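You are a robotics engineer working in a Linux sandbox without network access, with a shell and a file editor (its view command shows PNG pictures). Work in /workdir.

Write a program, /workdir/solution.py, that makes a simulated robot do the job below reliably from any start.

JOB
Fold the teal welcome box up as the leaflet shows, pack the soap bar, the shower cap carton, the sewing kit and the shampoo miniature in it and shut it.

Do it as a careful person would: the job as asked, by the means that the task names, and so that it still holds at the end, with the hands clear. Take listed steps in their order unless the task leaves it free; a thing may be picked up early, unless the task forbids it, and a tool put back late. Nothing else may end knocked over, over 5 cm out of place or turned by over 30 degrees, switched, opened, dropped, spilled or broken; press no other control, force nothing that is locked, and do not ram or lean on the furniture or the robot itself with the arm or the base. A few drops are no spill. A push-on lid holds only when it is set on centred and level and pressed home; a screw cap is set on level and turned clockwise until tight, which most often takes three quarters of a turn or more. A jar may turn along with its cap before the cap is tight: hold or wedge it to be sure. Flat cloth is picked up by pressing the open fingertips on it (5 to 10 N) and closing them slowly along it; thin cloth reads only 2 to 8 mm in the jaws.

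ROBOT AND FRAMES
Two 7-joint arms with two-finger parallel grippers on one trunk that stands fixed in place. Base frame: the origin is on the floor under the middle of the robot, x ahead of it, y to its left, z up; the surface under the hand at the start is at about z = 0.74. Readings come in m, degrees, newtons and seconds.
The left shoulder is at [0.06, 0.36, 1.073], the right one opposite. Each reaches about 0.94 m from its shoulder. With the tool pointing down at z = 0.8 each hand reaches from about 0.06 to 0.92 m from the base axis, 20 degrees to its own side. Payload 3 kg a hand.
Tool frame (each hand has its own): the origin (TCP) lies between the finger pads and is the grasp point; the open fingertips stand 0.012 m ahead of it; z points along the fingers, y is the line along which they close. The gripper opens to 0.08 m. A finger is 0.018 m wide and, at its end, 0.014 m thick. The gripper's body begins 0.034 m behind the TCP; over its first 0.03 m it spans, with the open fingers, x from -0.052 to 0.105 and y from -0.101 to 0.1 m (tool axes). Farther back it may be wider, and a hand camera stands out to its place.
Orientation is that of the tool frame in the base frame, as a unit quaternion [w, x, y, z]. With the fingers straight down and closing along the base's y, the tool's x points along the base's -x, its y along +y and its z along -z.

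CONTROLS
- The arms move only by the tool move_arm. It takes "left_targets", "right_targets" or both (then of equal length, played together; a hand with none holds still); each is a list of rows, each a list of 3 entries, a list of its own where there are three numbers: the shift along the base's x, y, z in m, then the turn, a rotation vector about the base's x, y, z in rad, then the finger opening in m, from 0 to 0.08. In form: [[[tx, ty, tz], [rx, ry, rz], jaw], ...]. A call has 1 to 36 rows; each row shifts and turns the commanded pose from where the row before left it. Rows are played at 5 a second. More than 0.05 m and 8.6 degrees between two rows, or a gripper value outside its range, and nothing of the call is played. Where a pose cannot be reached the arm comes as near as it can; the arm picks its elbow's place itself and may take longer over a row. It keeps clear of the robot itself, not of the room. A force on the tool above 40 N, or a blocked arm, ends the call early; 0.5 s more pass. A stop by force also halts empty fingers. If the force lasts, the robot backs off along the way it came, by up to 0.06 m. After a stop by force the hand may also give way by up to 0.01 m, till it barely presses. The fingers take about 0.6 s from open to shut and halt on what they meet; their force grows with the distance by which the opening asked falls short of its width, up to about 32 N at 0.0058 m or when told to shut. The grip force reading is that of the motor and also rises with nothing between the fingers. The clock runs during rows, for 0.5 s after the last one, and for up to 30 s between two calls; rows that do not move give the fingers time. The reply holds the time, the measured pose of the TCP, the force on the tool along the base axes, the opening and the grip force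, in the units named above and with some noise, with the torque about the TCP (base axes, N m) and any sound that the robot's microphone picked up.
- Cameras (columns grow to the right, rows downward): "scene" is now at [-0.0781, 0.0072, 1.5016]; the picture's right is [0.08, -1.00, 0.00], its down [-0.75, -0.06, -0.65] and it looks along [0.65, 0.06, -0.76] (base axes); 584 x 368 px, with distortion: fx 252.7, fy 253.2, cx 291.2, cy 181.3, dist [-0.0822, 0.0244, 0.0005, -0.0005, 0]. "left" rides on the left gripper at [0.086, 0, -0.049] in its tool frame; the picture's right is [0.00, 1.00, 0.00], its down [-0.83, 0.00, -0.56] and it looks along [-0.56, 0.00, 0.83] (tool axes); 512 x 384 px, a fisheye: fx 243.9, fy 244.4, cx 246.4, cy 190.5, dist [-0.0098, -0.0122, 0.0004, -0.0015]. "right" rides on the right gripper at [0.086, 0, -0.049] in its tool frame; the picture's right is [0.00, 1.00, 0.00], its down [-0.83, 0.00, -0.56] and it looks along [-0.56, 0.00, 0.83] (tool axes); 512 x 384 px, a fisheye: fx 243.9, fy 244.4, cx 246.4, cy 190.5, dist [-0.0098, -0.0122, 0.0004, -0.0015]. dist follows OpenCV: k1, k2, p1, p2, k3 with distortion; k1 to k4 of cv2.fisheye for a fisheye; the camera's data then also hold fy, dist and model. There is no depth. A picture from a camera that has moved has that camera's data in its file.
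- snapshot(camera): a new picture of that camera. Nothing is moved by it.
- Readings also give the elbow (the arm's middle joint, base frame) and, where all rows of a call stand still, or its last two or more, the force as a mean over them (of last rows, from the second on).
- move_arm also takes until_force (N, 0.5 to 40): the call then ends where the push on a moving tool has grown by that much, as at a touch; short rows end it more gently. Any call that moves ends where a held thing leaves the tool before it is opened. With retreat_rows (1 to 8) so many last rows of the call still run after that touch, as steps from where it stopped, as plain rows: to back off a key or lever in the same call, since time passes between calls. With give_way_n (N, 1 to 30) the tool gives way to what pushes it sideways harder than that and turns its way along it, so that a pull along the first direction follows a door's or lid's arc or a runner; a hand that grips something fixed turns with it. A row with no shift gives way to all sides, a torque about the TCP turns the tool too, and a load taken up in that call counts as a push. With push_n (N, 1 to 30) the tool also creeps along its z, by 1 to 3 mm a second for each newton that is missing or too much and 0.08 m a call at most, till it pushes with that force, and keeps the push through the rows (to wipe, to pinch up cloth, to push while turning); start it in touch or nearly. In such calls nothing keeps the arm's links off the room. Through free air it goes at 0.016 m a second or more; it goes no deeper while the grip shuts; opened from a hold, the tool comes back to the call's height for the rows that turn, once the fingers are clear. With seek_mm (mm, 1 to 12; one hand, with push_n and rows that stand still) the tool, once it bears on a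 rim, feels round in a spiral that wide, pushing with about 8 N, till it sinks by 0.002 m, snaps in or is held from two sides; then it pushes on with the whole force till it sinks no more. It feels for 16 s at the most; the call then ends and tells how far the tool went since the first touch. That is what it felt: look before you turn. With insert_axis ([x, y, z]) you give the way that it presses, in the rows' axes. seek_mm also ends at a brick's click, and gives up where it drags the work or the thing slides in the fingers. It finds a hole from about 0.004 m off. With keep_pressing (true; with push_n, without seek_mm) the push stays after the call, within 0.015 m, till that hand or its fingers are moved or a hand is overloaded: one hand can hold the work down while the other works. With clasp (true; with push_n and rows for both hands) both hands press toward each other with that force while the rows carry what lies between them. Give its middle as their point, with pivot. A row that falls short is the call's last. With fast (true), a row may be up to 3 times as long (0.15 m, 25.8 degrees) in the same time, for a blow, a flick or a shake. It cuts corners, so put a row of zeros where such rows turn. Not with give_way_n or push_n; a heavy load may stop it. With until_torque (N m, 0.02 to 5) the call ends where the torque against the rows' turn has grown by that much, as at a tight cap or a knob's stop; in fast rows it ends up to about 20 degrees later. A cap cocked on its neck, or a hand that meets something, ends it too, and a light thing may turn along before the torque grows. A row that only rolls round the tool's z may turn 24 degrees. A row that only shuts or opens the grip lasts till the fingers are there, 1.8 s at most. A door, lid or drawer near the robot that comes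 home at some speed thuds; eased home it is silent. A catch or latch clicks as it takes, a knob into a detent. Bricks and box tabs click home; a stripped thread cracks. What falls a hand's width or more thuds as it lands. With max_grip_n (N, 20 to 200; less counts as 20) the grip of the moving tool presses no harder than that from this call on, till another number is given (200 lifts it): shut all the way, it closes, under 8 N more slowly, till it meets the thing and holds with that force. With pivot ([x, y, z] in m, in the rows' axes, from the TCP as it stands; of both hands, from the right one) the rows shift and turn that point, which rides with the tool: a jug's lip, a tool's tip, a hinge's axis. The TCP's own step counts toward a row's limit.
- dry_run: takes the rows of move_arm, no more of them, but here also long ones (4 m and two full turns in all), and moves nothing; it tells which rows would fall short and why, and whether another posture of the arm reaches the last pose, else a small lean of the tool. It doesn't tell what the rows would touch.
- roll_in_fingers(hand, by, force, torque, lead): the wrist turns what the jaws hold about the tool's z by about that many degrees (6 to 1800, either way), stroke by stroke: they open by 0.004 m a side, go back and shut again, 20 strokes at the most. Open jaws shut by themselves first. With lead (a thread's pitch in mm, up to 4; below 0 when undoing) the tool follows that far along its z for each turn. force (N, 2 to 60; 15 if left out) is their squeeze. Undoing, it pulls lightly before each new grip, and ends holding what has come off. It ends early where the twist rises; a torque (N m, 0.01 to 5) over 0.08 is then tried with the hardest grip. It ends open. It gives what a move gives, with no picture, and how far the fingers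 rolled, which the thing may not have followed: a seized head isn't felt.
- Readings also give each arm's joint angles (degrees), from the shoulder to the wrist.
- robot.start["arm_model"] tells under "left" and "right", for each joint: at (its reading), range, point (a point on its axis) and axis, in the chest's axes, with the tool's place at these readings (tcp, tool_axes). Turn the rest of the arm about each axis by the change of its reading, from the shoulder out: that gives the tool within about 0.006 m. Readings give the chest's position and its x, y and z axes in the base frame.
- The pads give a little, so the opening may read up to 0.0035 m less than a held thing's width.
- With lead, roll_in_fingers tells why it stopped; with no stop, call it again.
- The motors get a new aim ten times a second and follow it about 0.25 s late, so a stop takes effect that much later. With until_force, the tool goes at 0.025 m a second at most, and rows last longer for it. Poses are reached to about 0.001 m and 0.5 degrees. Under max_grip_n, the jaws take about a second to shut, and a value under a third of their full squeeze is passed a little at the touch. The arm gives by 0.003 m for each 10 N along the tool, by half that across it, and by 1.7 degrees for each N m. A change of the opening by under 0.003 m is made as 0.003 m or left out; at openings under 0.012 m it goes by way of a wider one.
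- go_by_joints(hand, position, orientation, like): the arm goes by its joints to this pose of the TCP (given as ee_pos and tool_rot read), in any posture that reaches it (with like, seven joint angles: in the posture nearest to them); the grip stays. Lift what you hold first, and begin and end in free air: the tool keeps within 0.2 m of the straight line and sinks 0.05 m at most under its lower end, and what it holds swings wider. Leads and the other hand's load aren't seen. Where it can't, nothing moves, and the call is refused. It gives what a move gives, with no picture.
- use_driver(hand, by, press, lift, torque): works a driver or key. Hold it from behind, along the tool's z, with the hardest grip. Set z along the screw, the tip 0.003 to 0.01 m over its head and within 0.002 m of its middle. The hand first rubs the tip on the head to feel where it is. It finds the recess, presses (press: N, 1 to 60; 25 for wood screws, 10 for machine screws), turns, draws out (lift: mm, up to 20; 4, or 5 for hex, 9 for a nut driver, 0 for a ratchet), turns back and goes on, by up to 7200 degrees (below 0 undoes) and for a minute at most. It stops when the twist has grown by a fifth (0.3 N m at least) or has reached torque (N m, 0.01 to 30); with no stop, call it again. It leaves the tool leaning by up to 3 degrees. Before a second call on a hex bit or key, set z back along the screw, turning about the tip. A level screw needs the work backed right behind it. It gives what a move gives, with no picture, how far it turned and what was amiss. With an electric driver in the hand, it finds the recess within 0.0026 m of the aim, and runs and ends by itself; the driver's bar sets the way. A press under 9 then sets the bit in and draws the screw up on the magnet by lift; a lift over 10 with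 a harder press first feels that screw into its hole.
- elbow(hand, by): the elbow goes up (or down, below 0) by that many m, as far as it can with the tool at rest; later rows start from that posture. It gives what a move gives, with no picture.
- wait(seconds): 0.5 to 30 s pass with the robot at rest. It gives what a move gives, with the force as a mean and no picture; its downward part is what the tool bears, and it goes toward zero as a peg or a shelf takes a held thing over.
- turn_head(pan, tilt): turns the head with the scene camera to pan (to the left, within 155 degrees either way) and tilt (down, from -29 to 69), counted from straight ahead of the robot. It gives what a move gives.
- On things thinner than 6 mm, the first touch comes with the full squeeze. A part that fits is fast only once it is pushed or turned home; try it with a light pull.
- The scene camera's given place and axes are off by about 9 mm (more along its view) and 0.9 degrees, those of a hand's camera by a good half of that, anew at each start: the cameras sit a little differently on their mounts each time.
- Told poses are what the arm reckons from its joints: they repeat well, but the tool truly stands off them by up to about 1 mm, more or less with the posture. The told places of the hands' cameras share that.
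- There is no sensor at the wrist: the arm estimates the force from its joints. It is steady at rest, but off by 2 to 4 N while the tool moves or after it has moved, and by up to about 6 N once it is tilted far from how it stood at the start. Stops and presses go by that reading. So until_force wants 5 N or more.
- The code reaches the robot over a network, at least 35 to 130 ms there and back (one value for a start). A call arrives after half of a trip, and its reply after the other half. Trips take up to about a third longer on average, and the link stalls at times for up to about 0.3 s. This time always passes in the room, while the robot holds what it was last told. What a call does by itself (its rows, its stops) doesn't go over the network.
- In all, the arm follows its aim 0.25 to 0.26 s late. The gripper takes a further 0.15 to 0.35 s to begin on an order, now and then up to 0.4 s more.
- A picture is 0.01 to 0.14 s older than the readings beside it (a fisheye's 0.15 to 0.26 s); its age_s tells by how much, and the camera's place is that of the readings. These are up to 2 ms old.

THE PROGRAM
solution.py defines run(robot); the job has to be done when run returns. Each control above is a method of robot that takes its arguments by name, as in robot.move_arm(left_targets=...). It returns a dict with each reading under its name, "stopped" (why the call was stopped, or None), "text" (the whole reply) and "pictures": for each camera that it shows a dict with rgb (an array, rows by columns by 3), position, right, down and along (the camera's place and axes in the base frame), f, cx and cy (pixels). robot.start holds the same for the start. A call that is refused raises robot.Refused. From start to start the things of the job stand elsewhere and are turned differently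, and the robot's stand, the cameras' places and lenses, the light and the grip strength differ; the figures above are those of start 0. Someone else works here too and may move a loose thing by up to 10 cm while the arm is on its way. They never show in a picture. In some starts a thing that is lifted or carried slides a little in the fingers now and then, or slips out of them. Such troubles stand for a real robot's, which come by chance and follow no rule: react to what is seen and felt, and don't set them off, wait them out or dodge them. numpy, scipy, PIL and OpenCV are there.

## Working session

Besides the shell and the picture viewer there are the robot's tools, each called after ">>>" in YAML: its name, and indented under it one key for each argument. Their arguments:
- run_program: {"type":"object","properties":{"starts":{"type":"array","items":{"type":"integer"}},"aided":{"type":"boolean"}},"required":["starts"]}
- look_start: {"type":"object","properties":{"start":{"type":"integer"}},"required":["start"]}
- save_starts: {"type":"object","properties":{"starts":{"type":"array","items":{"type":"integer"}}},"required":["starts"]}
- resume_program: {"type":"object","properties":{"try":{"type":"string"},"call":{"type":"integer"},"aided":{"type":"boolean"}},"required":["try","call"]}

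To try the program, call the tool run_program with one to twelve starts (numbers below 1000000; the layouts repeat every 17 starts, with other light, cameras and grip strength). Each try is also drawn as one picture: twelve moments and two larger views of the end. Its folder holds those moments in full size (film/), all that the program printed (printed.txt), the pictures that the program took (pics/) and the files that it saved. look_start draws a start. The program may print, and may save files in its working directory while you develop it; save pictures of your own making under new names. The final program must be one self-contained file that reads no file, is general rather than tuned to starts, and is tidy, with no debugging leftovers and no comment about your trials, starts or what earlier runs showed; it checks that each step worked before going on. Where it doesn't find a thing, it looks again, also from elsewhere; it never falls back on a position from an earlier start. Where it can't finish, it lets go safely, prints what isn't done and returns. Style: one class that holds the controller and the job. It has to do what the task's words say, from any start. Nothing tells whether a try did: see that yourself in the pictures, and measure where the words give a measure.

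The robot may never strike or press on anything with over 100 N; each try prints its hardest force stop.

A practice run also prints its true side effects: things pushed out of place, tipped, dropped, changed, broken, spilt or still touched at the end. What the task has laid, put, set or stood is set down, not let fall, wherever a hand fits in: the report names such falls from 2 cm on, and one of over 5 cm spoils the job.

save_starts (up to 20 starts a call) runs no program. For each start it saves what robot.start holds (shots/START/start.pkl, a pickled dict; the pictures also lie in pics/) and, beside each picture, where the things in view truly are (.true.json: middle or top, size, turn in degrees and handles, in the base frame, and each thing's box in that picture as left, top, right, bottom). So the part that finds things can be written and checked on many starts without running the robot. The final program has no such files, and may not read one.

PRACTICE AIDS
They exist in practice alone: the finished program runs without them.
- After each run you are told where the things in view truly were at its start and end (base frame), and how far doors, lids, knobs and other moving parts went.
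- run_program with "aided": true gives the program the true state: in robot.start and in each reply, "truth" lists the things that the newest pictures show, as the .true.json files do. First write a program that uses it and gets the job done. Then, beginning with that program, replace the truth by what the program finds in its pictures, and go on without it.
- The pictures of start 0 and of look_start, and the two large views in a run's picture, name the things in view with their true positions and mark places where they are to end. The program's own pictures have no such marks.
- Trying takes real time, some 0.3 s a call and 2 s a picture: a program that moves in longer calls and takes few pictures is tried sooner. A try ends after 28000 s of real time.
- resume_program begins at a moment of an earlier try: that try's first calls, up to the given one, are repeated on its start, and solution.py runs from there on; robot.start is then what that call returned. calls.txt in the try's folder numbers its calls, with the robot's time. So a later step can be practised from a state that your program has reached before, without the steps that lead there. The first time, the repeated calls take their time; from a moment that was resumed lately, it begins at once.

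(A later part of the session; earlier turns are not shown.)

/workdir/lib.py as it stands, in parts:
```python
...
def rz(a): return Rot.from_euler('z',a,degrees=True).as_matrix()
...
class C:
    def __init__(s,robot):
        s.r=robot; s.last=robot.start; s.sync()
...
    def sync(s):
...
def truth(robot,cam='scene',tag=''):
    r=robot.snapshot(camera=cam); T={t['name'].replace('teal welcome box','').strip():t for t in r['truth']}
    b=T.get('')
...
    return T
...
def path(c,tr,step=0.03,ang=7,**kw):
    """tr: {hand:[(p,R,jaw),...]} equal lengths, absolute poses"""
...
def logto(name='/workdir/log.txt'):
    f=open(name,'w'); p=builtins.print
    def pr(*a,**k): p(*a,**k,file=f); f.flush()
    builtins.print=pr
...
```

```bash
cd /workdir
cat > solution.py <<'E'
import numpy as np
from scipy.spatial.transform import Rotation

HANDS = ('left', 'right')
OTHER = {'left': 'right', 'right': 'left'}
TIP = 11.7
FLIP = np.diag([1., -1, -1])


def rot(axis, deg):
    return Rotation.from_euler(axis, deg, degrees=True).as_matrix()


def sin(a):
    return np.sin(np.radians(a))


def cos(a):
    return np.cos(np.radians(a))


def wrap(a):
    return (a + 180) % 360 - 180


class Trouble(Exception):
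    pass


class Job:
    """Lengths are in mm, angles in degrees."""

    def __init__(self, robot):
        self.robot = robot
        self.last = robot.start
        self.table = 740.4
        self.p, self.R = {}, {}
        self.jaw = {h: float(np.clip(self.last[h + '_grip_width'] * 1000, 0, 80)) for h in HANDS}
        self.sync()
        self.box = None

    # ---- motion
    def pos(self, h):
        return np.array(self.last[h + '_ee_pos']) * 1000

    def ori(self, h):
        w, x, y, z = self.last[h + '_tool_rot']
        return Rotation.from_quat([x, y, z, w]).as_matrix()

    def force(self, h):
        return np.array(self.last[h + '_ft_force'])

    def sync(self):
        for h in HANDS:
            self.p[h], self.R[h] = self.pos(h), self.ori(h)

    def play(self, tracks, step=30., turn=8., **options):
        """tracks: {hand: [(position, rotation, jaw), ...]}; None keeps a value."""
        rows = {h: [] for h in tracks}
        now = {h: (self.p[h], self.R[h], self.jaw[h]) for h in tracks}
        for i in range(max(map(len, tracks.values()))):
            legs, n = {}, 1
            for h, track in tracks.items():
                goal = track[min(i, len(track) - 1)]
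                goal = tuple(a if a is not None else b for a, b in zip(goal, now[h]))
                d = goal[0] - now[h][0]
                w = Rotation.from_matrix(goal[1] @ now[h][1].T).as_rotvec()
                legs[h], now[h] = (d, w, goal[2]), goal
                n = max(n, int(np.ceil(max(np.linalg.norm(d) / step, np.degrees(np.linalg.norm(w)) / turn) - 1e-6)))
            for h, (d, w, jaw) in legs.items():
                rows[h] += [[(d / n / 1000).tolist(), (w / n).tolist(), float(jaw) / 1000]] * n
        for i in range(0, len(next(iter(rows.values()))), 36):
            self.last = self.robot.move_arm(**{h + '_targets': r[i:i + 36] for h, r in rows.items()}, **options)
            self.note()
            if self.last['stopped']:
                break
        for h in tracks:
            self.p[h], self.R[h], self.jaw[h] = now[h]
        if self.last['stopped']:
            self.sync()
        return not self.last['stopped']

    def note(self):
        pass

    def shift(self, h, d, jaw=None, **options):
        return self.play({h: [(self.p[h] + np.array(d, float), None, jaw)]}, **options)

    def wait(self, seconds):
        self.last = self.robot.wait(seconds=seconds)

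    def swing(self, h, R):
        """Waypoint rotations from the present one to R that keep the wrist within its range."""
        arm = np.degrees(np.arctan2(self.p[h][1] - (360 if h == 'left' else -360), self.p[h][0] - 60))
        mid = arm + (135 if h == 'left' else -135)
        a0, a1 = (wrap(np.degrees(np.arctan2(M[1, 0], M[0, 0])) - mid) for M in (self.R[h], R))
        return [rot('z', mid + a0 + (a1 - a0) * k / 3) @ FLIP for k in (1, 2)] if abs(a1 - a0) > 150 else []

    def travel(self, goals, height=110):
        """Up, across and down to {hand: pose}."""
        tracks = {}
        for h, (p, R, jaw) in goals.items():
            z = self.table + height
            a, b = np.r_[self.p[h][:2], max(z, self.p[h][2])], np.r_[p[:2], max(z, p[2])]
            via = self.swing(h, R) or [Rotation.from_rotvec(Rotation.from_matrix(R @ self.R[h].T).as_rotvec() * k / 3).as_matrix() @ self.R[h] for k in (1, 2)]
            tracks[h] = [(a, None, None)] + [(a + (b - a) * (k + 1) / 3, M, jaw) for k, M in enumerate(via)] + [(b, R, jaw), (p, R, jaw)]
        if not self.play(tracks):
            raise Trouble('a hand was stopped on its way')

    # ---- box frame
    def W(self, x, y, z):
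        return np.r_[self.box[:2], self.table] + rot('z', self.box[2]) @ np.array([x, y, z], float)

    def local(self, p):
        return rot('z', self.box[2]).T @ (p - np.r_[self.box[:2], self.table])

    def H(self, az, lean=0., spin=0.):
        """Fingers down, the hand's top leaning toward az; spin 0 puts the camera on that side."""
        return rot('z', self.box[2] + az) @ rot('y', lean) @ rot('z', spin) @ FLIP

    def spin_near(self, az, toward=180):
        """The spin that closes the jaws along az, with the camera nearest to a base direction."""
        return min((90, -90), key=lambda s: abs(wrap(self.box[2] + az + s - toward)))

    def at(self, xyz, az, lean=0., spin=0., inward=0., jaw=None):
        """Pose that puts the point of the fingertip plane `inward` of the tool's axis at xyz."""
        R = self.H(az, lean, spin)
        return self.W(*xyz) - self.H(az, lean) @ np.array([-inward, 0, TIP]), R, jaw

    def hand_at(self, az):
        return 'left' if sin(self.box[2] + az) > 0 else 'right'

    # ---- primitives
    def hold(self, h, xy, az, lean=10, jaw=50, force=25):
        self.travel({h: self.at((*xy, 12), az, lean, 0, -8.7, jaw)})
        self.play({h: [self.at((*xy, -3), az, lean, 0, -8.7)]}, step=2)
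        for _ in range(3):
            miss = self.force(h) - [0, 0, force]
            if np.linalg.norm(miss) < 4:
                break
            self.shift(h, np.clip(miss * [0.25, 0.25, 0.33], -6, 6), step=3)

    def release(self, h, height=80):
        self.play({h: [(self.pos(h) + [0, 0, 2], None, None)]}, step=6)
        self.shift(h, [0, 0, height])

    def lift_edge(self, h, hinge, az, length, push=8, to=45):
        """Raises a flat panel by the friction of a finger pad on its edge."""
        spin = self.spin_near(az)
        out = np.array([cos(az), sin(az), 0])

        def pose(angle, press, dz=0.):
            p = np.r_[hinge, 0.9 + dz + length * sin(angle)] + out * (length * cos(angle) + 1.5 * sin(angle) - press)
            return self.at(p, az, 3 + 0.3 * angle, spin, -40, 80)
        self.travel({h: pose(0, -6, 8)})
        self.play({h: [pose(0, -6, 0.5), pose(0, -2, 0.3)]}, step=3)
        self.play({h: [pose(0, push - 3)]}, step=2)
        self.log('pushed', h, (-40, spin))
        self.play({h: [pose(a, push + 0.05 * a) for a in np.arange(3, to + 1, 3)]})
        self.log('lifted', h, (-40, spin))
        self.wait(3)
        self.play({h: [pose(to, -15)]}, step=8)

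    def log(self, *a):
        pass

    # ---- steps
    def raise_sides(self):
        for s in (1, -1):
            az = 0 if s > 0 else 180
            h = self.hand_at(az)
            self.locate()
            self.hold(OTHER[h], (-s * 62, 0), az + 180, lean=14)
            self.locate()
            self.lift_edge(h, (s * 96.5, 0), az, 41.2)
            self.shift(h, [0, 0, 60])
            self.release(OTHER[h])

    def crease_sides(self):
        self.locate()
        tracks = {}
        for s in (1, -1):
            az = 0 if s > 0 else 180
            way = [(142, 6), (134, 6), (128, 12), (120, 22), (112, 25), (98, 25), (73.5, 25)]
            tracks[self.hand_at(az)] = [self.at((s * x, 0, z), az, 10, 0, 8.7, 0) for x, z in way]
        self.travel({h: t[0] for h, t in tracks.items()})
        self.play({h: t[1:] for h, t in tracks.items()}, step=4)
        self.log('creased')
        self.wait(12)
        self.play({h: [t[4], t[3], (t[3][0] + [0, 0, 60], None, None)] for h, t in tracks.items()}, step=10)

    def fold_ear(self, h, s, t, angle=145):
        az = 0 if s > 0 else 180
        way = []
        for a in np.r_[-25, np.arange(0, angle, 15), angle]:
            along = np.array([-sin(a), cos(a)])
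            normal = np.array([cos(a), sin(a)])
            corner = np.array([8.7 * np.clip(3 * cos(a), -1, 1), 14 * np.clip(3 * sin(a), -1, 1)])
            x, y = np.array([99, 56]) + 33 * along + 1.5 * normal + corner
            way.append(self.at((s * x, t * y, 17), az, 8, 0, 0, 0))
        self.travel({h: way[0]})
        self.play({h: way[1:]}, step=6)
        self.log('ear', h)
        self.wait(10)
        self.play({h: way[-2:-7:-1] + [(way[-6][0] + [0, 0, 50], None, None)]}, step=12)

    def fold_ears(self):
        for s in (1, -1):
            az = 0 if s > 0 else 180
            h = self.hand_at(az)
            self.locate()
            self.hold(OTHER[h], (-s * 84, 0), az + 180, lean=8, force=12)
            for t in (-1, 1):
                self.fold_ear(h, s, t)
            self.play({h: [self.at((s * 130, 0, 100), az, 8)]})
            self.release(OTHER[h])


def run(robot):
    import sys
    sys.path.insert(0, '/workdir')
    import dev
    dev.main(Job, robot)
E
cat > dev.py <<'E'
import numpy as np, lib
from lib import logto, rz
np.set_printoptions(precision=1, suppress=True, linewidth=160)
AB={'left side':'LS','right side':'RS','left front ear':'lfe','right front ear':'rfe','left back ear':'lbe','right back ear':'rbe','front wall':'FW','wall top':'WT','inner wall':'IW','back wall':'BW','lid':'LID','left lid wing':'lw','right lid wing':'rw','lid flap':'FLAP'}
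PIV={'right side':(96.5,0),'left side':(-96.5,0),'back wall':(0,59.1),'front wall':(0,-59.2),'':(0,0)}
def make(Job):
    class Dev(Job):
        def note(s):
            r=s.last
            for l in r['text'].split('\n'):
                if not l.startswith(('time_s','left_','right_','chest','head','left joints','right joints','stops so')) and 'changed by as much' not in l: print('   !',s.n(),l[:170])
        def n(s): return '#%d'%(s.n0+s.cnt[0])
        def truth(s,cams=('scene',)):
            T={}
            for cam in cams:
                T.update({t['name'].replace('teal welcome box','').strip():t for t in s.robot.snapshot(camera=cam)['truth']})
            s.T=T; return T
        def angles(s,tag='',cams=('scene',)):
            T=s.truth(cams); b=T.get('')
            print(s.n(),tag,'|',(b['centre'],b['yaw'],b['tilt']) if b else None,' '.join('%s=%g'%(a,T[n]['now']) for n,a in AB.items() if n in T and abs(T[n]['now'])>0.25))
            return T
        def locate(s):
            T=s.angles('locate')
            if '' not in T: T=s.angles('locate',('left','right'))
            A=[];P=[]
            for n,q in PIV.items():
                if n in T: A.append(q); P.append(np.array(T[n].get('pivot',T[n]['centre'])[:2])*1000)
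            A=np.array(A);P=np.array(P); yaw=T['']['yaw']
            if len(A)>2:
                a=A-A.mean(0); p=P-P.mean(0); yaw=np.degrees(np.arctan2((a[:,0]*p[:,1]-a[:,1]*p[:,0]).sum(),(a*p).sum()))
            s.box=np.r_[(P-A@rz(yaw)[:2,:2].T).mean(0),yaw]
        def log(s,tag,h=None,*a):
            B=rz(s.box[2]); out=''
            for k in ('left','right'):
                out+=' %s %s F%s w%.1f'%(k[0].upper(),s.local(s.pos(k)+s.ori(k)@[0,0,11.7]),B.T@s.force(k),s.last[k+'_grip_width']*1000)
            s.angles(tag+out)
    return Dev
class Count:
    def __init__(s,r,c): s._r=r; s._c=c; s.start=r.start; s.Refused=r.Refused
    def __getattr__(s,k):
        f=getattr(s._r,k)
        def g(**kw): s._c[0]+=1; return f(**kw)
        return g
def main(Job,robot):
    logto(); c=[0]; j=make(Job)(Count(robot,c)); j.cnt=c; j.n0=0
    import traceback
    try: exec(open('/workdir/exp.py').read(),dict(j=j,np=np,**{k:v for k,v in Job.__init__.__globals__.items() if k not in('np',)}))
    except Exception: print(traceback.format_exc()[-900:])
    print('end',j.n(),j.last['time_s'])
E
cat > exp.py <<'E'
j.raise_sides()
j.crease_sides()
j.fold_ears()
j.locate()
E
```

```text
(no output)
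```

>>> run_program:
  starts: [11]
  aided: true

```text
start 11: the program ran to its end; ended at 0 s after 0 calls; force stops 0; side effects: none; picture: runs/016_start11/film.png
truly, at the start (base frame, m): teal welcome box middle [0.532, -0.109, 0.741], turned -110.0 degrees; soap bar middle [0.65, 0.173, 0.752], turned -166.0 degrees; teal welcome box inside top [0.534, -0.11, 0.743], turned -110.0 degrees; shower cap carton middle [0.557, 0.155, 0.752], turned -175.0 degrees; sewing kit middle [0.634, 0.255, 0.752], turned -173.0 degrees; shampoo miniature middle [0.543, 0.239, 0.752], turned -164.0 degrees; teal welcome box back wall middle [0.607, -0.137, 0.741], turned to -0.0 degrees (shut 90.0, open 0.0); teal welcome box front wall middle [0.457, -0.082, 0.741], turned to -0.0 degrees (shut 90.0, open 0.0); teal welcome box left side middle [0.572, 0.001, 0.741], turned to 0.0 degrees (shut 90.0, open 0.0); teal welcome box wall top middle [0.435, -0.074, 0.741], turned to 0.0 degrees (shut 90.0, open 0.0); teal welcome box right side middle [0.492, -0.22, 0.741], turned to 0.0 degrees (shut 90.0, open 0.0); teal welcome box left back ear middle [0.646, -0.026, 0.741], turned to 0.0 degrees (shut 90.0, open 0.0); teal welcome box right back ear middle [0.567, -0.246, 0.741], turned to 0.0 degrees (shut 90.0, open 0.0); teal welcome box lid middle [0.677, -0.162, 0.741], turned to -0.0 degrees (shut 90.0, open 0.0); teal welcome box inner wall middle [0.413, -0.066, 0.741], turned to 0.0 degrees (shut 90.0, open 0.0); teal welcome box left front ear middle [0.495, 0.028, 0.741], turned to -0.0 degrees (shut 90.0, open 0.0)
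truly, at the end (base frame, m): teal welcome box middle [0.532, -0.109, 0.741], turned -110.0 degrees; soap bar middle [0.65, 0.173, 0.752], turned -166.0 degrees; teal welcome box inside top [0.534, -0.11, 0.743], turned -110.0 degrees; shower cap carton middle [0.557, 0.155, 0.752], turned -175.0 degrees; sewing kit middle [0.634, 0.255, 0.752], turned -173.0 degrees; shampoo miniature middle [0.543, 0.239, 0.752], turned -164.0 degrees; teal welcome box back wall middle [0.607, -0.137, 0.741], turned to -0.0 degrees (shut 90.0, open 0.0); teal welcome box front wall middle [0.457, -0.082, 0.741], turned to -0.0 degrees (shut 90.0, open 0.0); teal welcome box left side middle [0.572, 0.001, 0.741], turned to 0.0 degrees (shut 90.0, open 0.0); teal welcome box wall top middle [0.435, -0.074, 0.741], turned to 0.0 degrees (shut 90.0, open 0.0); teal welcome box right side middle [0.492, -0.22, 0.741], turned to 0.0 degrees (shut 90.0, open 0.0); teal welcome box left back ear middle [0.646, -0.026, 0.741], turned to 0.0 degrees (shut 90.0, open 0.0); teal welcome box right back ear middle [0.567, -0.246, 0.741], turned to 0.0 degrees (shut 90.0, open 0.0); teal welcome box lid middle [0.677, -0.162, 0.741], turned to -0.0 degrees (shut 90.0, open 0.0); teal welcome box inner wall middle [0.413, -0.066, 0.741], turned to 0.0 degrees (shut 90.0, open 0.0); teal welcome box left front ear middle [0.495, 0.028, 0.741], turned to -0.0 degrees (shut 90.0, open 0.0)
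truly, parts that move: teal welcome box back wall turns from 90 (shut) to 0 (open) degrees: -0 at the start, -0 to -0 on the way, -0 at the end; teal welcome box front wall turns from 90 (shut) to 0 (open) degrees: -0 at the start, -0 to -0 on the way, -0 at the end; teal welcome box left side turns from 90 (shut) to 0 (open) degrees: 0 at the start, 0 to 0 on the way, 0 at the end; teal welcome box wall top turns from 90 (shut) to 0 (open) degrees: 0 at the start, 0 to 0 on the way, 0 at the end; teal welcome box right side turns from 90 (shut) to 0 (open) degrees: 0 at the start, 0 to 0 on the way, 0 at the end; teal welcome box left back ear turns from 90 (shut) to 0 (open) degrees: 0 at the start, 0 to 0 on the way, 0 at the end; teal welcome box right back ear turns from 90 (shut) to 0 (open) degrees: 0 at the start, 0 to 0 on the way, 0 at the end; teal welcome box lid turns from 90 (shut) to 0 (open) degrees: -0 at the start, -0 to -0 on the way, -0 at the end
```

```bash
cd /workdir; cut -c1-220 log.txt
```

```text
Traceback (most recent call last):
  File "/workdir/dev.py", line 47, in main
    try: exec(open('/workdir/exp.py').read(),dict(j=j,np=np,**{k:v for k,v in Job.__init__.__globals__.items() if k not in('np',)}))
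         ~~~~^^^^^^^^^^^^^^^^^^^^^^^^^^^^^^^^^^^^^^^^^^^^^^^^^^^^^^^^^^^^^^^^^^^^^^^^^^^^^^^^^^^^^^^^^^^^^^^^^^^^^^^^^^^^^^^^^^^^^^^
  File "<string>", line 1, in <module>
  File "solution.py", line 171, in raise_sides
    h = self.hand_at(az)
  File "solution.py", line 131, in hand_at
    return 'left' if sin(self.box[2] + az) > 0 else 'right'
                         ~~~~~~~~^^^
TypeError: 'NoneType' object is not subscriptable

end #0 0.0
```

```bash
cd /workdir && cat solution.py && cat dev.py && cat exp.py
```

```text
import numpy as np
from scipy.spatial.transform import Rotation

HANDS = ('left', 'right')
OTHER = {'left': 'right', 'right': 'left'}
TIP = 11.7
FLIP = np.diag([1., -1, -1])


def rot(axis, deg):
    return Rotation.from_euler(axis, deg, degrees=True).as_matrix()


def sin(a):
    return np.sin(np.radians(a))


def cos(a):
    return np.cos(np.radians(a))


def wrap(a):
    return (a + 180) % 360 - 180


class Trouble(Exception):
    pass


class Job:
    """Lengths are in mm, angles in degrees."""

    def __init__(self, robot):
        self.robot = robot
        self.last = robot.start
        self.table = 740.4
        self.p, self.R = {}, {}
        self.jaw = {h: float(np.clip(self.last[h + '_grip_width'] * 1000, 0, 80)) for h in HANDS}
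        self.sync()
        self.box = None

    # ---- motion
    def pos(self, h):
        return np.array(self.last[h + '_ee_pos']) * 1000

    def ori(self, h):
        w, x, y, z = self.last[h + '_tool_rot']
        return Rotation.from_quat([x, y, z, w]).as_matrix()

    def force(self, h):
        return np.array(self.last[h + '_ft_force'])

    def sync(self):
        for h in HANDS:
            self.p[h], self.R[h] = self.pos(h), self.ori(h)

    def play(self, tracks, step=30., turn=8., **options):
        """tracks: {hand: [(position, rotation, jaw), ...]}; None keeps a value."""
        rows = {h: [] for h in tracks}
        now = {h: (self.p[h], self.R[h], self.jaw[h]) for h in tracks}
        for i in range(max(map(len, tracks.values()))):
            legs, n = {}, 1
            for h, track in tracks.items():
                goal = track[min(i, len(track) - 1)]
                goal = tuple(a if a is not None else b for a, b in zip(goal, now[h]))
                d = goal[0] - now[h][0]
                w = Rotation.from_matrix(goal[1] @ now[h][1].T).as_rotvec()
                legs[h], now[h] = (d, w, goal[2]), goal
                n = max(n, int(np.ceil(max(np.linalg.norm(d) / step, np.degrees(np.linalg.norm(w)) / turn) - 1e-6)))
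            for h, (d, w, jaw) in legs.items():
                rows[h] += [[(d / n / 1000).tolist(), (w / n).tolist(), float(jaw) / 1000]] * n
        for i in range(0, len(next(iter(rows.values()))), 36):
            self.last = self.robot.move_arm(**{h + '_targets': r[i:i + 36] for h, r in rows.items()}, **options)
            self.note()
            if self.last['stopped']:
                break
        for h in tracks:
            self.p[h], self.R[h], self.jaw[h] = now[h]
        if self.last['stopped']:
            self.sync()
        return not self.last['stopped']

    def note(self):
        pass

    def shift(self, h, d, jaw=None, **options):
        return self.play({h: [(self.p[h] + np.array(d, float), None, jaw)]}, **options)

    def wait(self, seconds):
        self.last = self.robot.wait(seconds=seconds)

    def swing(self, h, R):
        """Waypoint rotations from the present one to R that keep the wrist within its range."""
        arm = np.degrees(np.arctan2(self.p[h][1] - (360 if h == 'left' else -360), self.p[h][0] - 60))
        mid = arm + (135 if h == 'left' else -135)
        a0, a1 = (wrap(np.degrees(np.arctan2(M[1, 0], M[0, 0])) - mid) for M in (self.R[h], R))
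        return [rot('z', mid + a0 + (a1 - a0) * k / 3) @ FLIP for k in (1, 2)] if abs(a1 - a0) > 150 else []

    def travel(self, goals, height=110):
        """Up, across and down to {hand: pose}."""
        tracks = {}
        for h, (p, R, jaw) in goals.items():
            z = self.table + height
            a, b = np.r_[self.p[h][:2], max(z, self.p[h][2])], np.r_[p[:2], max(z, p[2])]
            via = self.swing(h, R) or [Rotation.from_rotvec(Rotation.from_matrix(R @ self.R[h].T).as_rotvec() * k / 3).as_matrix() @ self.R[h] for k in (1, 2)]
            tracks[h] = [(a, None, None)] + [(a + (b - a) * (k + 1) / 3, M, jaw) for k, M in enumerate(via)] + [(b, R, jaw), (p, R, jaw)]
        if not self.play(tracks):
            raise Trouble('a hand was stopped on its way')

    # ---- box frame
    def W(self, x, y, z):
        return np.r_[self.box[:2], self.table] + rot('z', self.box[2]) @ np.array([x, y, z], float)

    def local(self, p):
        return rot('z', self.box[2]).T @ (p - np.r_[self.box[:2], self.table])

    def H(self, az, lean=0., spin=0.):
        """Fingers down, the hand's top leaning toward az; spin 0 puts the camera on that side."""
        return rot('z', self.box[2] + az) @ rot('y', lean) @ rot('z', spin) @ FLIP

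    def spin_near(self, az, toward=180):
        """The spin that closes the jaws along az, with the camera nearest to a base direction."""
        return min((90, -90), key=lambda s: abs(wrap(self.box[2] + az + s - toward)))

    def at(self, xyz, az, lean=0., spin=0., inward=0., jaw=None):
        """Pose that puts the point of the fingertip plane `inward` of the tool's axis at xyz."""
        R = self.H(az, lean, spin)
        return self.W(*xyz) - self.H(az, lean) @ np.array([-inward, 0, TIP]), R, jaw

    def hand_at(self, az):
        return 'left' if sin(self.box[2] + az) > 0 else 'right'

    # ---- primitives
    def hold(self, h, xy, az, lean=10, jaw=50, force=25):
        self.travel({h: self.at((*xy, 12), az, lean, 0, -8.7, jaw)})
        self.play({h: [self.at((*xy, -3), az, lean, 0, -8.7)]}, step=2)
        for _ in range(3):
            miss = self.force(h) - [0, 0, force]
            if np.linalg.norm(miss) < 4:
                break
            self.shift(h, np.clip(miss * [0.25, 0.25, 0.33], -6, 6), step=3)

    def release(self, h, height=80):
        self.play({h: [(self.pos(h) + [0, 0, 2], None, None)]}, step=6)
        self.shift(h, [0, 0, height])

    def lift_edge(self, h, hinge, az, length, push=8, to=45):
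        """Raises a flat panel by the friction of a finger pad on its edge."""
        spin = self.spin_near(az)
        out = np.array([cos(az), sin(az), 0])

        def pose(angle, press, dz=0.):
            p = np.r_[hinge, 0.9 + dz + length * sin(angle)] + out * (length * cos(angle) + 1.5 * sin(angle) - press)
            return self.at(p, az, 3 + 0.3 * angle, spin, -40, 80)
        self.travel({h: pose(0, -6, 8)})
        self.play({h: [pose(0, -6, 0.5), pose(0, -2, 0.3)]}, step=3)
        self.play({h: [pose(0, push - 3)]}, step=2)
        self.log('pushed', h, (-40, spin))
        self.play({h: [pose(a, push + 0.05 * a) for a in np.arange(3, to + 1, 3)]})
        self.log('lifted', h, (-40, spin))
        self.wait(3)
        self.play({h: [pose(to, -15)]}, step=8)

    def log(self, *a):
        pass

    # ---- steps
    def raise_sides(self):
        for s in (1, -1):
            az = 0 if s > 0 else 180
            h = self.hand_at(az)
            self.locate()
            self.hold(OTHER[h], (-s * 62, 0), az + 180, lean=14)
            self.locate()
            self.lift_edge(h, (s * 96.5, 0), az, 41.2)
            self.shift(h, [0, 0, 60])
            self.release(OTHER[h])

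    def crease_sides(self):
        self.locate()
        tracks = {}
        for s in (1, -1):
            az = 0 if s > 0 else 180
            way = [(142, 6), (134, 6), (128, 12), (120, 22), (112, 25), (98, 25), (73.5, 25)]
            tracks[self.hand_at(az)] = [self.at((s * x, 0, z), az, 10, 0, 8.7, 0) for x, z in way]
        self.travel({h: t[0] for h, t in tracks.items()})
        self.play({h: t[1:] for h, t in tracks.items()}, step=4)
        self.log('creased')
        self.wait(12)
        self.play({h: [t[4], t[3], (t[3][0] + [0, 0, 60], None, None)] for h, t in tracks.items()}, step=10)

    def fold_ear(self, h, s, t, angle=145):
        az = 0 if s > 0 else 180
        way = []
        for a in np.r_[-25, np.arange(0, angle, 15), angle]:
            along = np.array([-sin(a), cos(a)])
            normal = np.array([cos(a), sin(a)])
            corner = np.array([8.7 * np.clip(3 * cos(a), -1, 1), 14 * np.clip(3 * sin(a), -1, 1)])
            x, y = np.array([99, 56]) + 33 * along + 1.5 * normal + corner
            way.append(self.at((s * x, t * y, 17), az, 8, 0, 0, 0))
        self.travel({h: way[0]})
        self.play({h: way[1:]}, step=6)
        self.log('ear', h)
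        self.wait(10)
        self.play({h: way[-2:-7:-1] + [(way[-6][0] + [0, 0, 50], None, None)]}, step=12)

    def fold_ears(self):
        for s in (1, -1):
            az = 0 if s > 0 else 180
            h = self.hand_at(az)
            self.locate()
            self.hold(OTHER[h], (-s * 84, 0), az + 180, lean=8, force=12)
            for t in (-1, 1):
                self.fold_ear(h, s, t)
            self.play({h: [self.at((s * 130, 0, 100), az, 8)]})
            self.release(OTHER[h])


def run(robot):
    import sys
    sys.path.insert(0, '/workdir')
    import dev
    dev.main(Job, robot)
import numpy as np, lib
from lib import logto, rz
np.set_printoptions(precision=1, suppress=True, linewidth=160)
AB={'left side':'LS','right side':'RS','left front ear':'lfe','right front ear':'rfe','left back ear':'lbe','right back ear':'rbe','front wall':'FW','wall top':'WT','inner wall':'IW','back wall':'BW','lid':'LID','left lid wing':'lw','right lid wing':'rw','lid flap':'FLAP'}
PIV={'right side':(96.5,0),'left side':(-96.5,0),'back wall':(0,59.1),'front wall':(0,-59.2),'':(0,0)}
def make(Job):
    class Dev(Job):
        def note(s):
            r=s.last
            for l in r['text'].split('\n'):
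                if not l.startswith(('time_s','left_','right_','chest','head','left joints','right joints','stops so')) and 'changed by as much' not in l: print('   !',s.n(),l[:170])
        def n(s): return '#%d'%(s.n0+s.cnt[0])
        def truth(s,cams=('scene',)):
            T={}
            for cam in cams:
                T.update({t['name'].replace('teal welcome box','').strip():t for t in s.robot.snapshot(camera=cam)['truth']})
            s.T=T; return T
        def angles(s,tag='',cams=('scene',)):
            T=s.truth(cams); b=T.get('')
            print(s.n(),tag,'|',(b['centre'],b['yaw'],b['tilt']) if b else None,' '.join('%s=%g'%(a,T[n]['now']) for n,a in AB.items() if n in T and abs(T[n]['now'])>0.25))
            return T
        def locate(s):
            T=s.angles('locate')
            if '' not in T: T=s.angles('locate',('left','right'))
            A=[];P=[]
            for n,q in PIV.items():
                if n in T: A.append(q); P.append(np.array(T[n].get('pivot',T[n]['centre'])[:2])*1000)
            A=np.array(A);P=np.array(P); yaw=T['']['yaw']
            if len(A)>2:
                a=A-A.mean(0); p=P-P.mean(0); yaw=np.degrees(np.arctan2((a[:,0]*p[:,1]-a[:,1]*p[:,0]).sum(),(a*p).sum()))
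            s.box=np.r_[(P-A@rz(yaw)[:2,:2].T).mean(0),yaw]
        def log(s,tag,h=None,*a):
            B=rz(s.box[2]); out=''
            for k in ('left','right'):
                out+=' %s %s F%s w%.1f'%(k[0].upper(),s.local(s.pos(k)+s.ori(k)@[0,0,11.7]),B.T@s.force(k),s.last[k+'_grip_width']*1000)
            s.angles(tag+out)
    return Dev
class Count:
    def __init__(s,r,c): s._r=r; s._c=c; s.start=r.start; s.Refused=r.Refused
    def __getattr__(s,k):
        f=getattr(s._r,k)
        def g(**kw): s._c[0]+=1; return f(**kw)
        return g
def main(Job,robot):
    logto(); c=[0]; j=make(Job)(Count(robot,c)); j.cnt=c; j.n0=0
    import traceback
    try: exec(open('/workdir/exp.py').read(),dict(j=j,np=np,**{k:v for k,v in Job.__init__.__globals__.items() if k not in('np',)}))
    except Exception: print(traceback.format_exc()[-900:])
    print('end',j.n(),j.last['time_s'])
j.raise_sides()
j.crease_sides()
j.fold_ears()
j.locate()
```

```bash
cd /workdir && cat lib.py && ls runs && ls shots/11 shots/11/pics && cat shots/11/pics/000_scene.true.json | head -c 5000
```

```text
import numpy as np, cv2, os, pickle
from scipy.spatial.transform import Rotation as Rot
np.set_printoptions(precision=4, suppress=True, linewidth=160)
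def q2R(q): return Rot.from_quat([q[1],q[2],q[3],q[0]]).as_matrix()
def R2q(R):
    q=Rot.from_matrix(R).as_quat(); return [q[3],q[0],q[1],q[2]]
def rx(a): return Rot.from_euler('x',a,degrees=True).as_matrix()
def ry(a): return Rot.from_euler('y',a,degrees=True).as_matrix()
def rz(a): return Rot.from_euler('z',a,degrees=True).as_matrix()
DOWN=np.diag([-1.,1,-1])
class C:
    def __init__(s,robot):
        s.r=robot; s.last=robot.start; s.sync()
        s.jaw={h:min(0.08,max(0,s.last[h+'_grip_width'])) for h in('left','right')}
    def sync(s):
        s.p={h:np.array(s.last[h+'_ee_pos']) for h in('left','right')}
        s.R={h:q2R(s.last[h+'_tool_rot']) for h in('left','right')}
    def go(s,h,p=None,R=None,jaw=None,step=0.03,ang=7,**kw):
        p=s.p[h] if p is None else np.array(p,float); R=s.R[h] if R is None else R
        jaw=s.jaw[h] if jaw is None else jaw
        d=p-s.p[h]; w=Rot.from_matrix(R@s.R[h].T).as_rotvec()
        n=int(max(1,np.ceil(np.linalg.norm(d)/step),np.ceil(np.degrees(np.linalg.norm(w))/ang)))
        rows=[[list(d/n),list(w/n),jaw]]*n
        for i in range(0,n,36):
            s.last=s.r.move_arm(**{h+'_targets':rows[i:i+36]},**kw)
            if s.last['stopped']: break
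        s.jaw[h]=jaw; s.p[h]=p; s.R[h]=R
        if s.last['stopped']: s.sync()
        return s.last
def project(pic,P):
    P=np.asarray(P,float)-np.asarray(pic['position'])
    x=P@np.asarray(pic['right']); y=P@np.asarray(pic['down']); z=P@np.asarray(pic['along'])
    k=pic['dist']
    if pic['model']=='fisheye':
        r=np.hypot(x,y)+1e-12; t=np.arctan2(r,z); t2=t*t
        td=t*(1+t2*(k[0]+t2*(k[1]+t2*(k[2]+t2*k[3])))); u=x/r*td; v=y/r*td
    else:
        a=x/z; b=y/z; r2=a*a+b*b; g=1+r2*(k[0]+r2*(k[1]+r2*k[4]))
        u=a*g+2*k[2]*a*b+k[3]*(r2+2*a*a); v=b*g+k[2]*(r2+2*b*b)+2*k[3]*a*b
    return np.stack([pic['f']*u+pic['cx'],pic['fy']*v+pic['cy']],-1)
def loadpic(path):
    import json
    d=json.load(open(path.replace('.png','.json'))); d['rgb']=cv2.imread(path)[:,:,::-1].copy(); return d
def ortho(pic,c,yaw,xr,yr,res=0.0005,z=0.743):
    X,Y=np.meshgrid(np.arange(xr[0],xr[1],res),np.arange(yr[1],yr[0],-res))
    P=np.stack([X,Y,0*X],-1)@rz(yaw).T+np.array([c[0],c[1],z])
    uv=project(pic,P).astype(np.float32)
    return cv2.remap(pic['rgb'],uv[...,0],uv[...,1],cv2.INTER_CUBIC)
def show(r,h,tag=''):
    print(tag,f"t={r['time_s']:.1f}",h[0],'p',np.array(r[h+'_ee_pos']),'F',r[h+'_ft_force'],'w',r[h+'_grip_width'],r[h+'_grasp_force'],(r['stopped'] or '')[:75], [l for l in r['text'].split('\n') if 'sound' in l or 'hear' in l] or '')
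def truth(robot,cam='scene',tag=''):
    r=robot.snapshot(camera=cam); T={t['name'].replace('teal welcome box','').strip():t for t in r['truth']}
    b=T.get('')
    print(tag,'TRUTH',(b['centre'],b['yaw'],b['tilt']) if b else None,{''.join(w[0] for w in n.split())+('' if n not in('lid',) else 'id'):t['now'] for n,t in T.items() if 'now' in t and abs(t['now'])>0.25})
    return T
FL=np.diag([1.,-1,-1])
def path(c,tr,step=0.03,ang=7,**kw):
    """tr: {hand:[(p,R,jaw),...]} equal lengths, absolute poses"""
    hs=list(tr); n=len(tr[hs[0]]); rows={h:[] for h in hs}
    cur={h:(c.p[h].copy(),c.R[h],c.jaw[h]) for h in hs}
    for i in range(n):
        seg={}; m=1
        for h in hs:
            p,R,j=(list(tr[h][i])+[None,None])[:3]; p0,R0,j0=cur[h]
            p=p0 if p is None else np.array(p,float); R=R0 if R is None else R; j=j0 if j is None else j
            d=p-p0; w=Rot.from_matrix(R@R0.T).as_rotvec(); seg[h]=(d,w,j); cur[h]=(p,R,j)
            m=int(max(m,np.ceil(np.linalg.norm(d)/step-1e-6),np.ceil(np.degrees(np.linalg.norm(w))/ang-1e-6)))
        for h in hs: d,w,j=seg[h]; rows[h]+=[[list(d/m),list(w/m),j]]*m
    for i in range(0,len(rows[hs[0]]),36):
        c.last=c.r.move_arm(**{h+'_targets':rows[h][i:i+36] for h in hs},**kw)
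        for l in c.last['text'].split('\n'):
            if 'reach' in l or 'short' in l or 'sound' in l or 'clear' in l: print('   !',l[:200])
        if c.last['stopped']: break
    for h in hs:
        c.p[h],c.R[h],c.jaw[h]=cur[h]
        if c.last['stopped']: c.p[h]=np.array(c.last[h+'_ee_pos']); c.R[h]=q2R(c.last[h+'_tool_rot']); print('   STOP',c.last['stopped'][:80])
    return c.last
class Box:
    def __init__(s,x,y,yaw): s.o=np.array([x,y,0.74]); s.B=rz(yaw)
    def W(s,x,y,z): return s.o+s.B@np.array([x,y,z])/1000
    def H(s,az,lean=0,roll=0): return s.B@rz(az)@ry(lean)@rx(roll)@FL
    def at(s,xyz,R,pt=(0,0,11.7),jaw=None): return (s.W(*xyz)-R@np.array(pt)/1000,R,jaw)
import builtins
def logto(name='/workdir/log.txt'):
    f=open(name,'w'); p=builtins.print
    def pr(*a,**k): p(*a,**k,file=f); f.flush()
    builtins.print=pr
def boxof(T):
    t=T['']; return Box(t['centre'][0],t['centre'][1],t['yaw'])
002_start3
003_start4
004_start4
005_start4
006_start4
007_start4
008_start11
009_start11
010_start11
011_start11
012_start11
013_start11
014_start11
015_start11
016_start11
shots/11:
pics
start.pkl

shots/11/pics:
000_left.json
000_left.png
000_left.true.json
000_right.json
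000_right.png
000_right.true.json
000_scene.json
000_scene.png
000_scene.true.json
{"time_s": 0.0, "things": [{"name": "teal welcome box", "centre": [0.532, -0.109, 0.741], "size": [0.193, 0.118, 0.003], "yaw": -110.0, "tilt": 0, "foot_top_z": [0.74, 0.743], "box": [281, 170, 352, 214]}, {"name": "soap bar", "centre": [0.65, 0.173, 0.752], "size": [0.054, 0.037, 0.017], "yaw": -166.0, "tilt": 0, "foot_top_z": [0.744, 0.761], "box": [223, 154, 236, 170]}, {"name": "teal welcome box inside", "top": [0.534, -0.11, 0.743], "size": [0.166, 0.081], "yaw": -110.0}, {"name": "shower cap carton", "centre": [0.557, 0.155, 0.752], "size": [0.06, 0.036, 0.017], "yaw": -175.0, "tilt": 0, "foot_top_z": [0.744, 0.761], "box": [225, 173, 237, 193]}, {"name": "sewing kit", "centre": [0.634, 0.255, 0.752], "size": [0.056, 0.036, 0.016], "yaw": -173.0, "tilt": 0, "foot_top_z": [0.744, 0.76], "box": [197, 157, 210, 174]}, {"name": "shampoo miniature", "centre": [0.543, 0.239, 0.752], "size": [0.064, 0.032, 0.017], "yaw": -164.0, "tilt": 0, "foot_top_z": [0.744, 0.761], "box": [197, 177, 210, 196]}, {"name": "teal welcome box back wall", "centre": [0.607, -0.137, 0.741], "moves": "turns", "axis": [-0.34, -0.94, 0.0], "pivot": [0.588, -0.13, 0.741], "now": -0.0, "shut_open": [90.0, 0.0], "box": [293, 161, 354, 184]}, {"name": "teal welcome box front wall", "centre": [0.457, -0.082, 0.741], "moves": "turns", "axis": [0.34, 0.94, 0.0], "pivot": [0.477, -0.089, 0.741], "now": -0.0, "shut_open": [90.0, 0.0], "box": [276, 197, 343, 226]}, {"name": "teal welcome box left side", "centre": [0.572, 0.001, 0.741], "moves": "turns", "axis": [0.94, -0.34, 0.0], "pivot": [0.565, -0.019, 0.741], "now": 0.0, "shut_open": [90.0, 0.0], "box": [269, 167, 293, 196]}, {"name": "teal welcome box wall top", "centre":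 [0.435, -0.074, 0.741], "moves": "turns", "axis": [0.34, 0.94, 0.0], "pivot": [0.438, -0.076, 0.741], "now": 0.0, "shut_open": [90.0, 0.0], "box": [276, 207, 339, 227]}, {"name": "teal welcome box right side", "centre": [0.492, -0.22, 0.741], "moves": "turns", "axis": [-0.94, 0.34, 0.0], "pivot": [0.499, -0.2, 0.741], "now": 0.0, "shut_open": [90.0, 0.0], "box": [343, 186, 364, 217]}, {"name": "teal welcome box left back ear", "centre": [0.646, -0.026, 0.741], "handles": [[0.659, -0.04, 0.741]], "moves": "turns", "axis": [-0.34, -0.94, 0.0], "pivot": [0.624, -0.018, 0.741], "now": 0.0, "shut_open": [90.0, 0.0], "box": [282, 159, 296, 170]}, {"name": "teal welcome box right back ear", "centre": [0.567, -0.246, 0.741], "handles": [[0.584, -0.248, 0.741]], "moves": "turns", "axis": [-0.34, -0.94, 0.0], "pivot": [0.545, -0.239, 0.741], "now": 0.0, "shut_open": [90.0, 0.0], "box": [352, 174, 365, 188]}, {"name": "teal welcome box lid", "centre": [0.677, -0.162, 0.741], "moves": "turns", "axis": [-0.34, -0.94, 0.0], "pivot": [0.626, -0.143, 0.741], "now": -0.0, "shut_open": [90.0, 0.0], "box": [298, 141, 359, 175]}, {"name": "teal welcome box inner wall", "centre": [0.413, -0.066, 0.741], "handles": [[0.401, -0.062, 0.741]], "moves": "turns", "axis": [0.34, 0.94, 0.0], "pivot": [0.432, -0.073, 0.741], "now": 0.0, "shut_open": [90.0, 0.0], "box": [273, 209, 339, 239]}, {"name": "teal welcome box left front ear", "centre": [0.495, 0.028, 0.741], "handles": [[0.474, 0.027, 0.741]], "moves": "turns", "axis": [0.34, 0.94, 0.0], "pivot": [0.52, 0.02, 0.741], "now": -0.0, "shut_open": [90.0, 0.0], "box": [265, 193, 281, 209]}]}
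```

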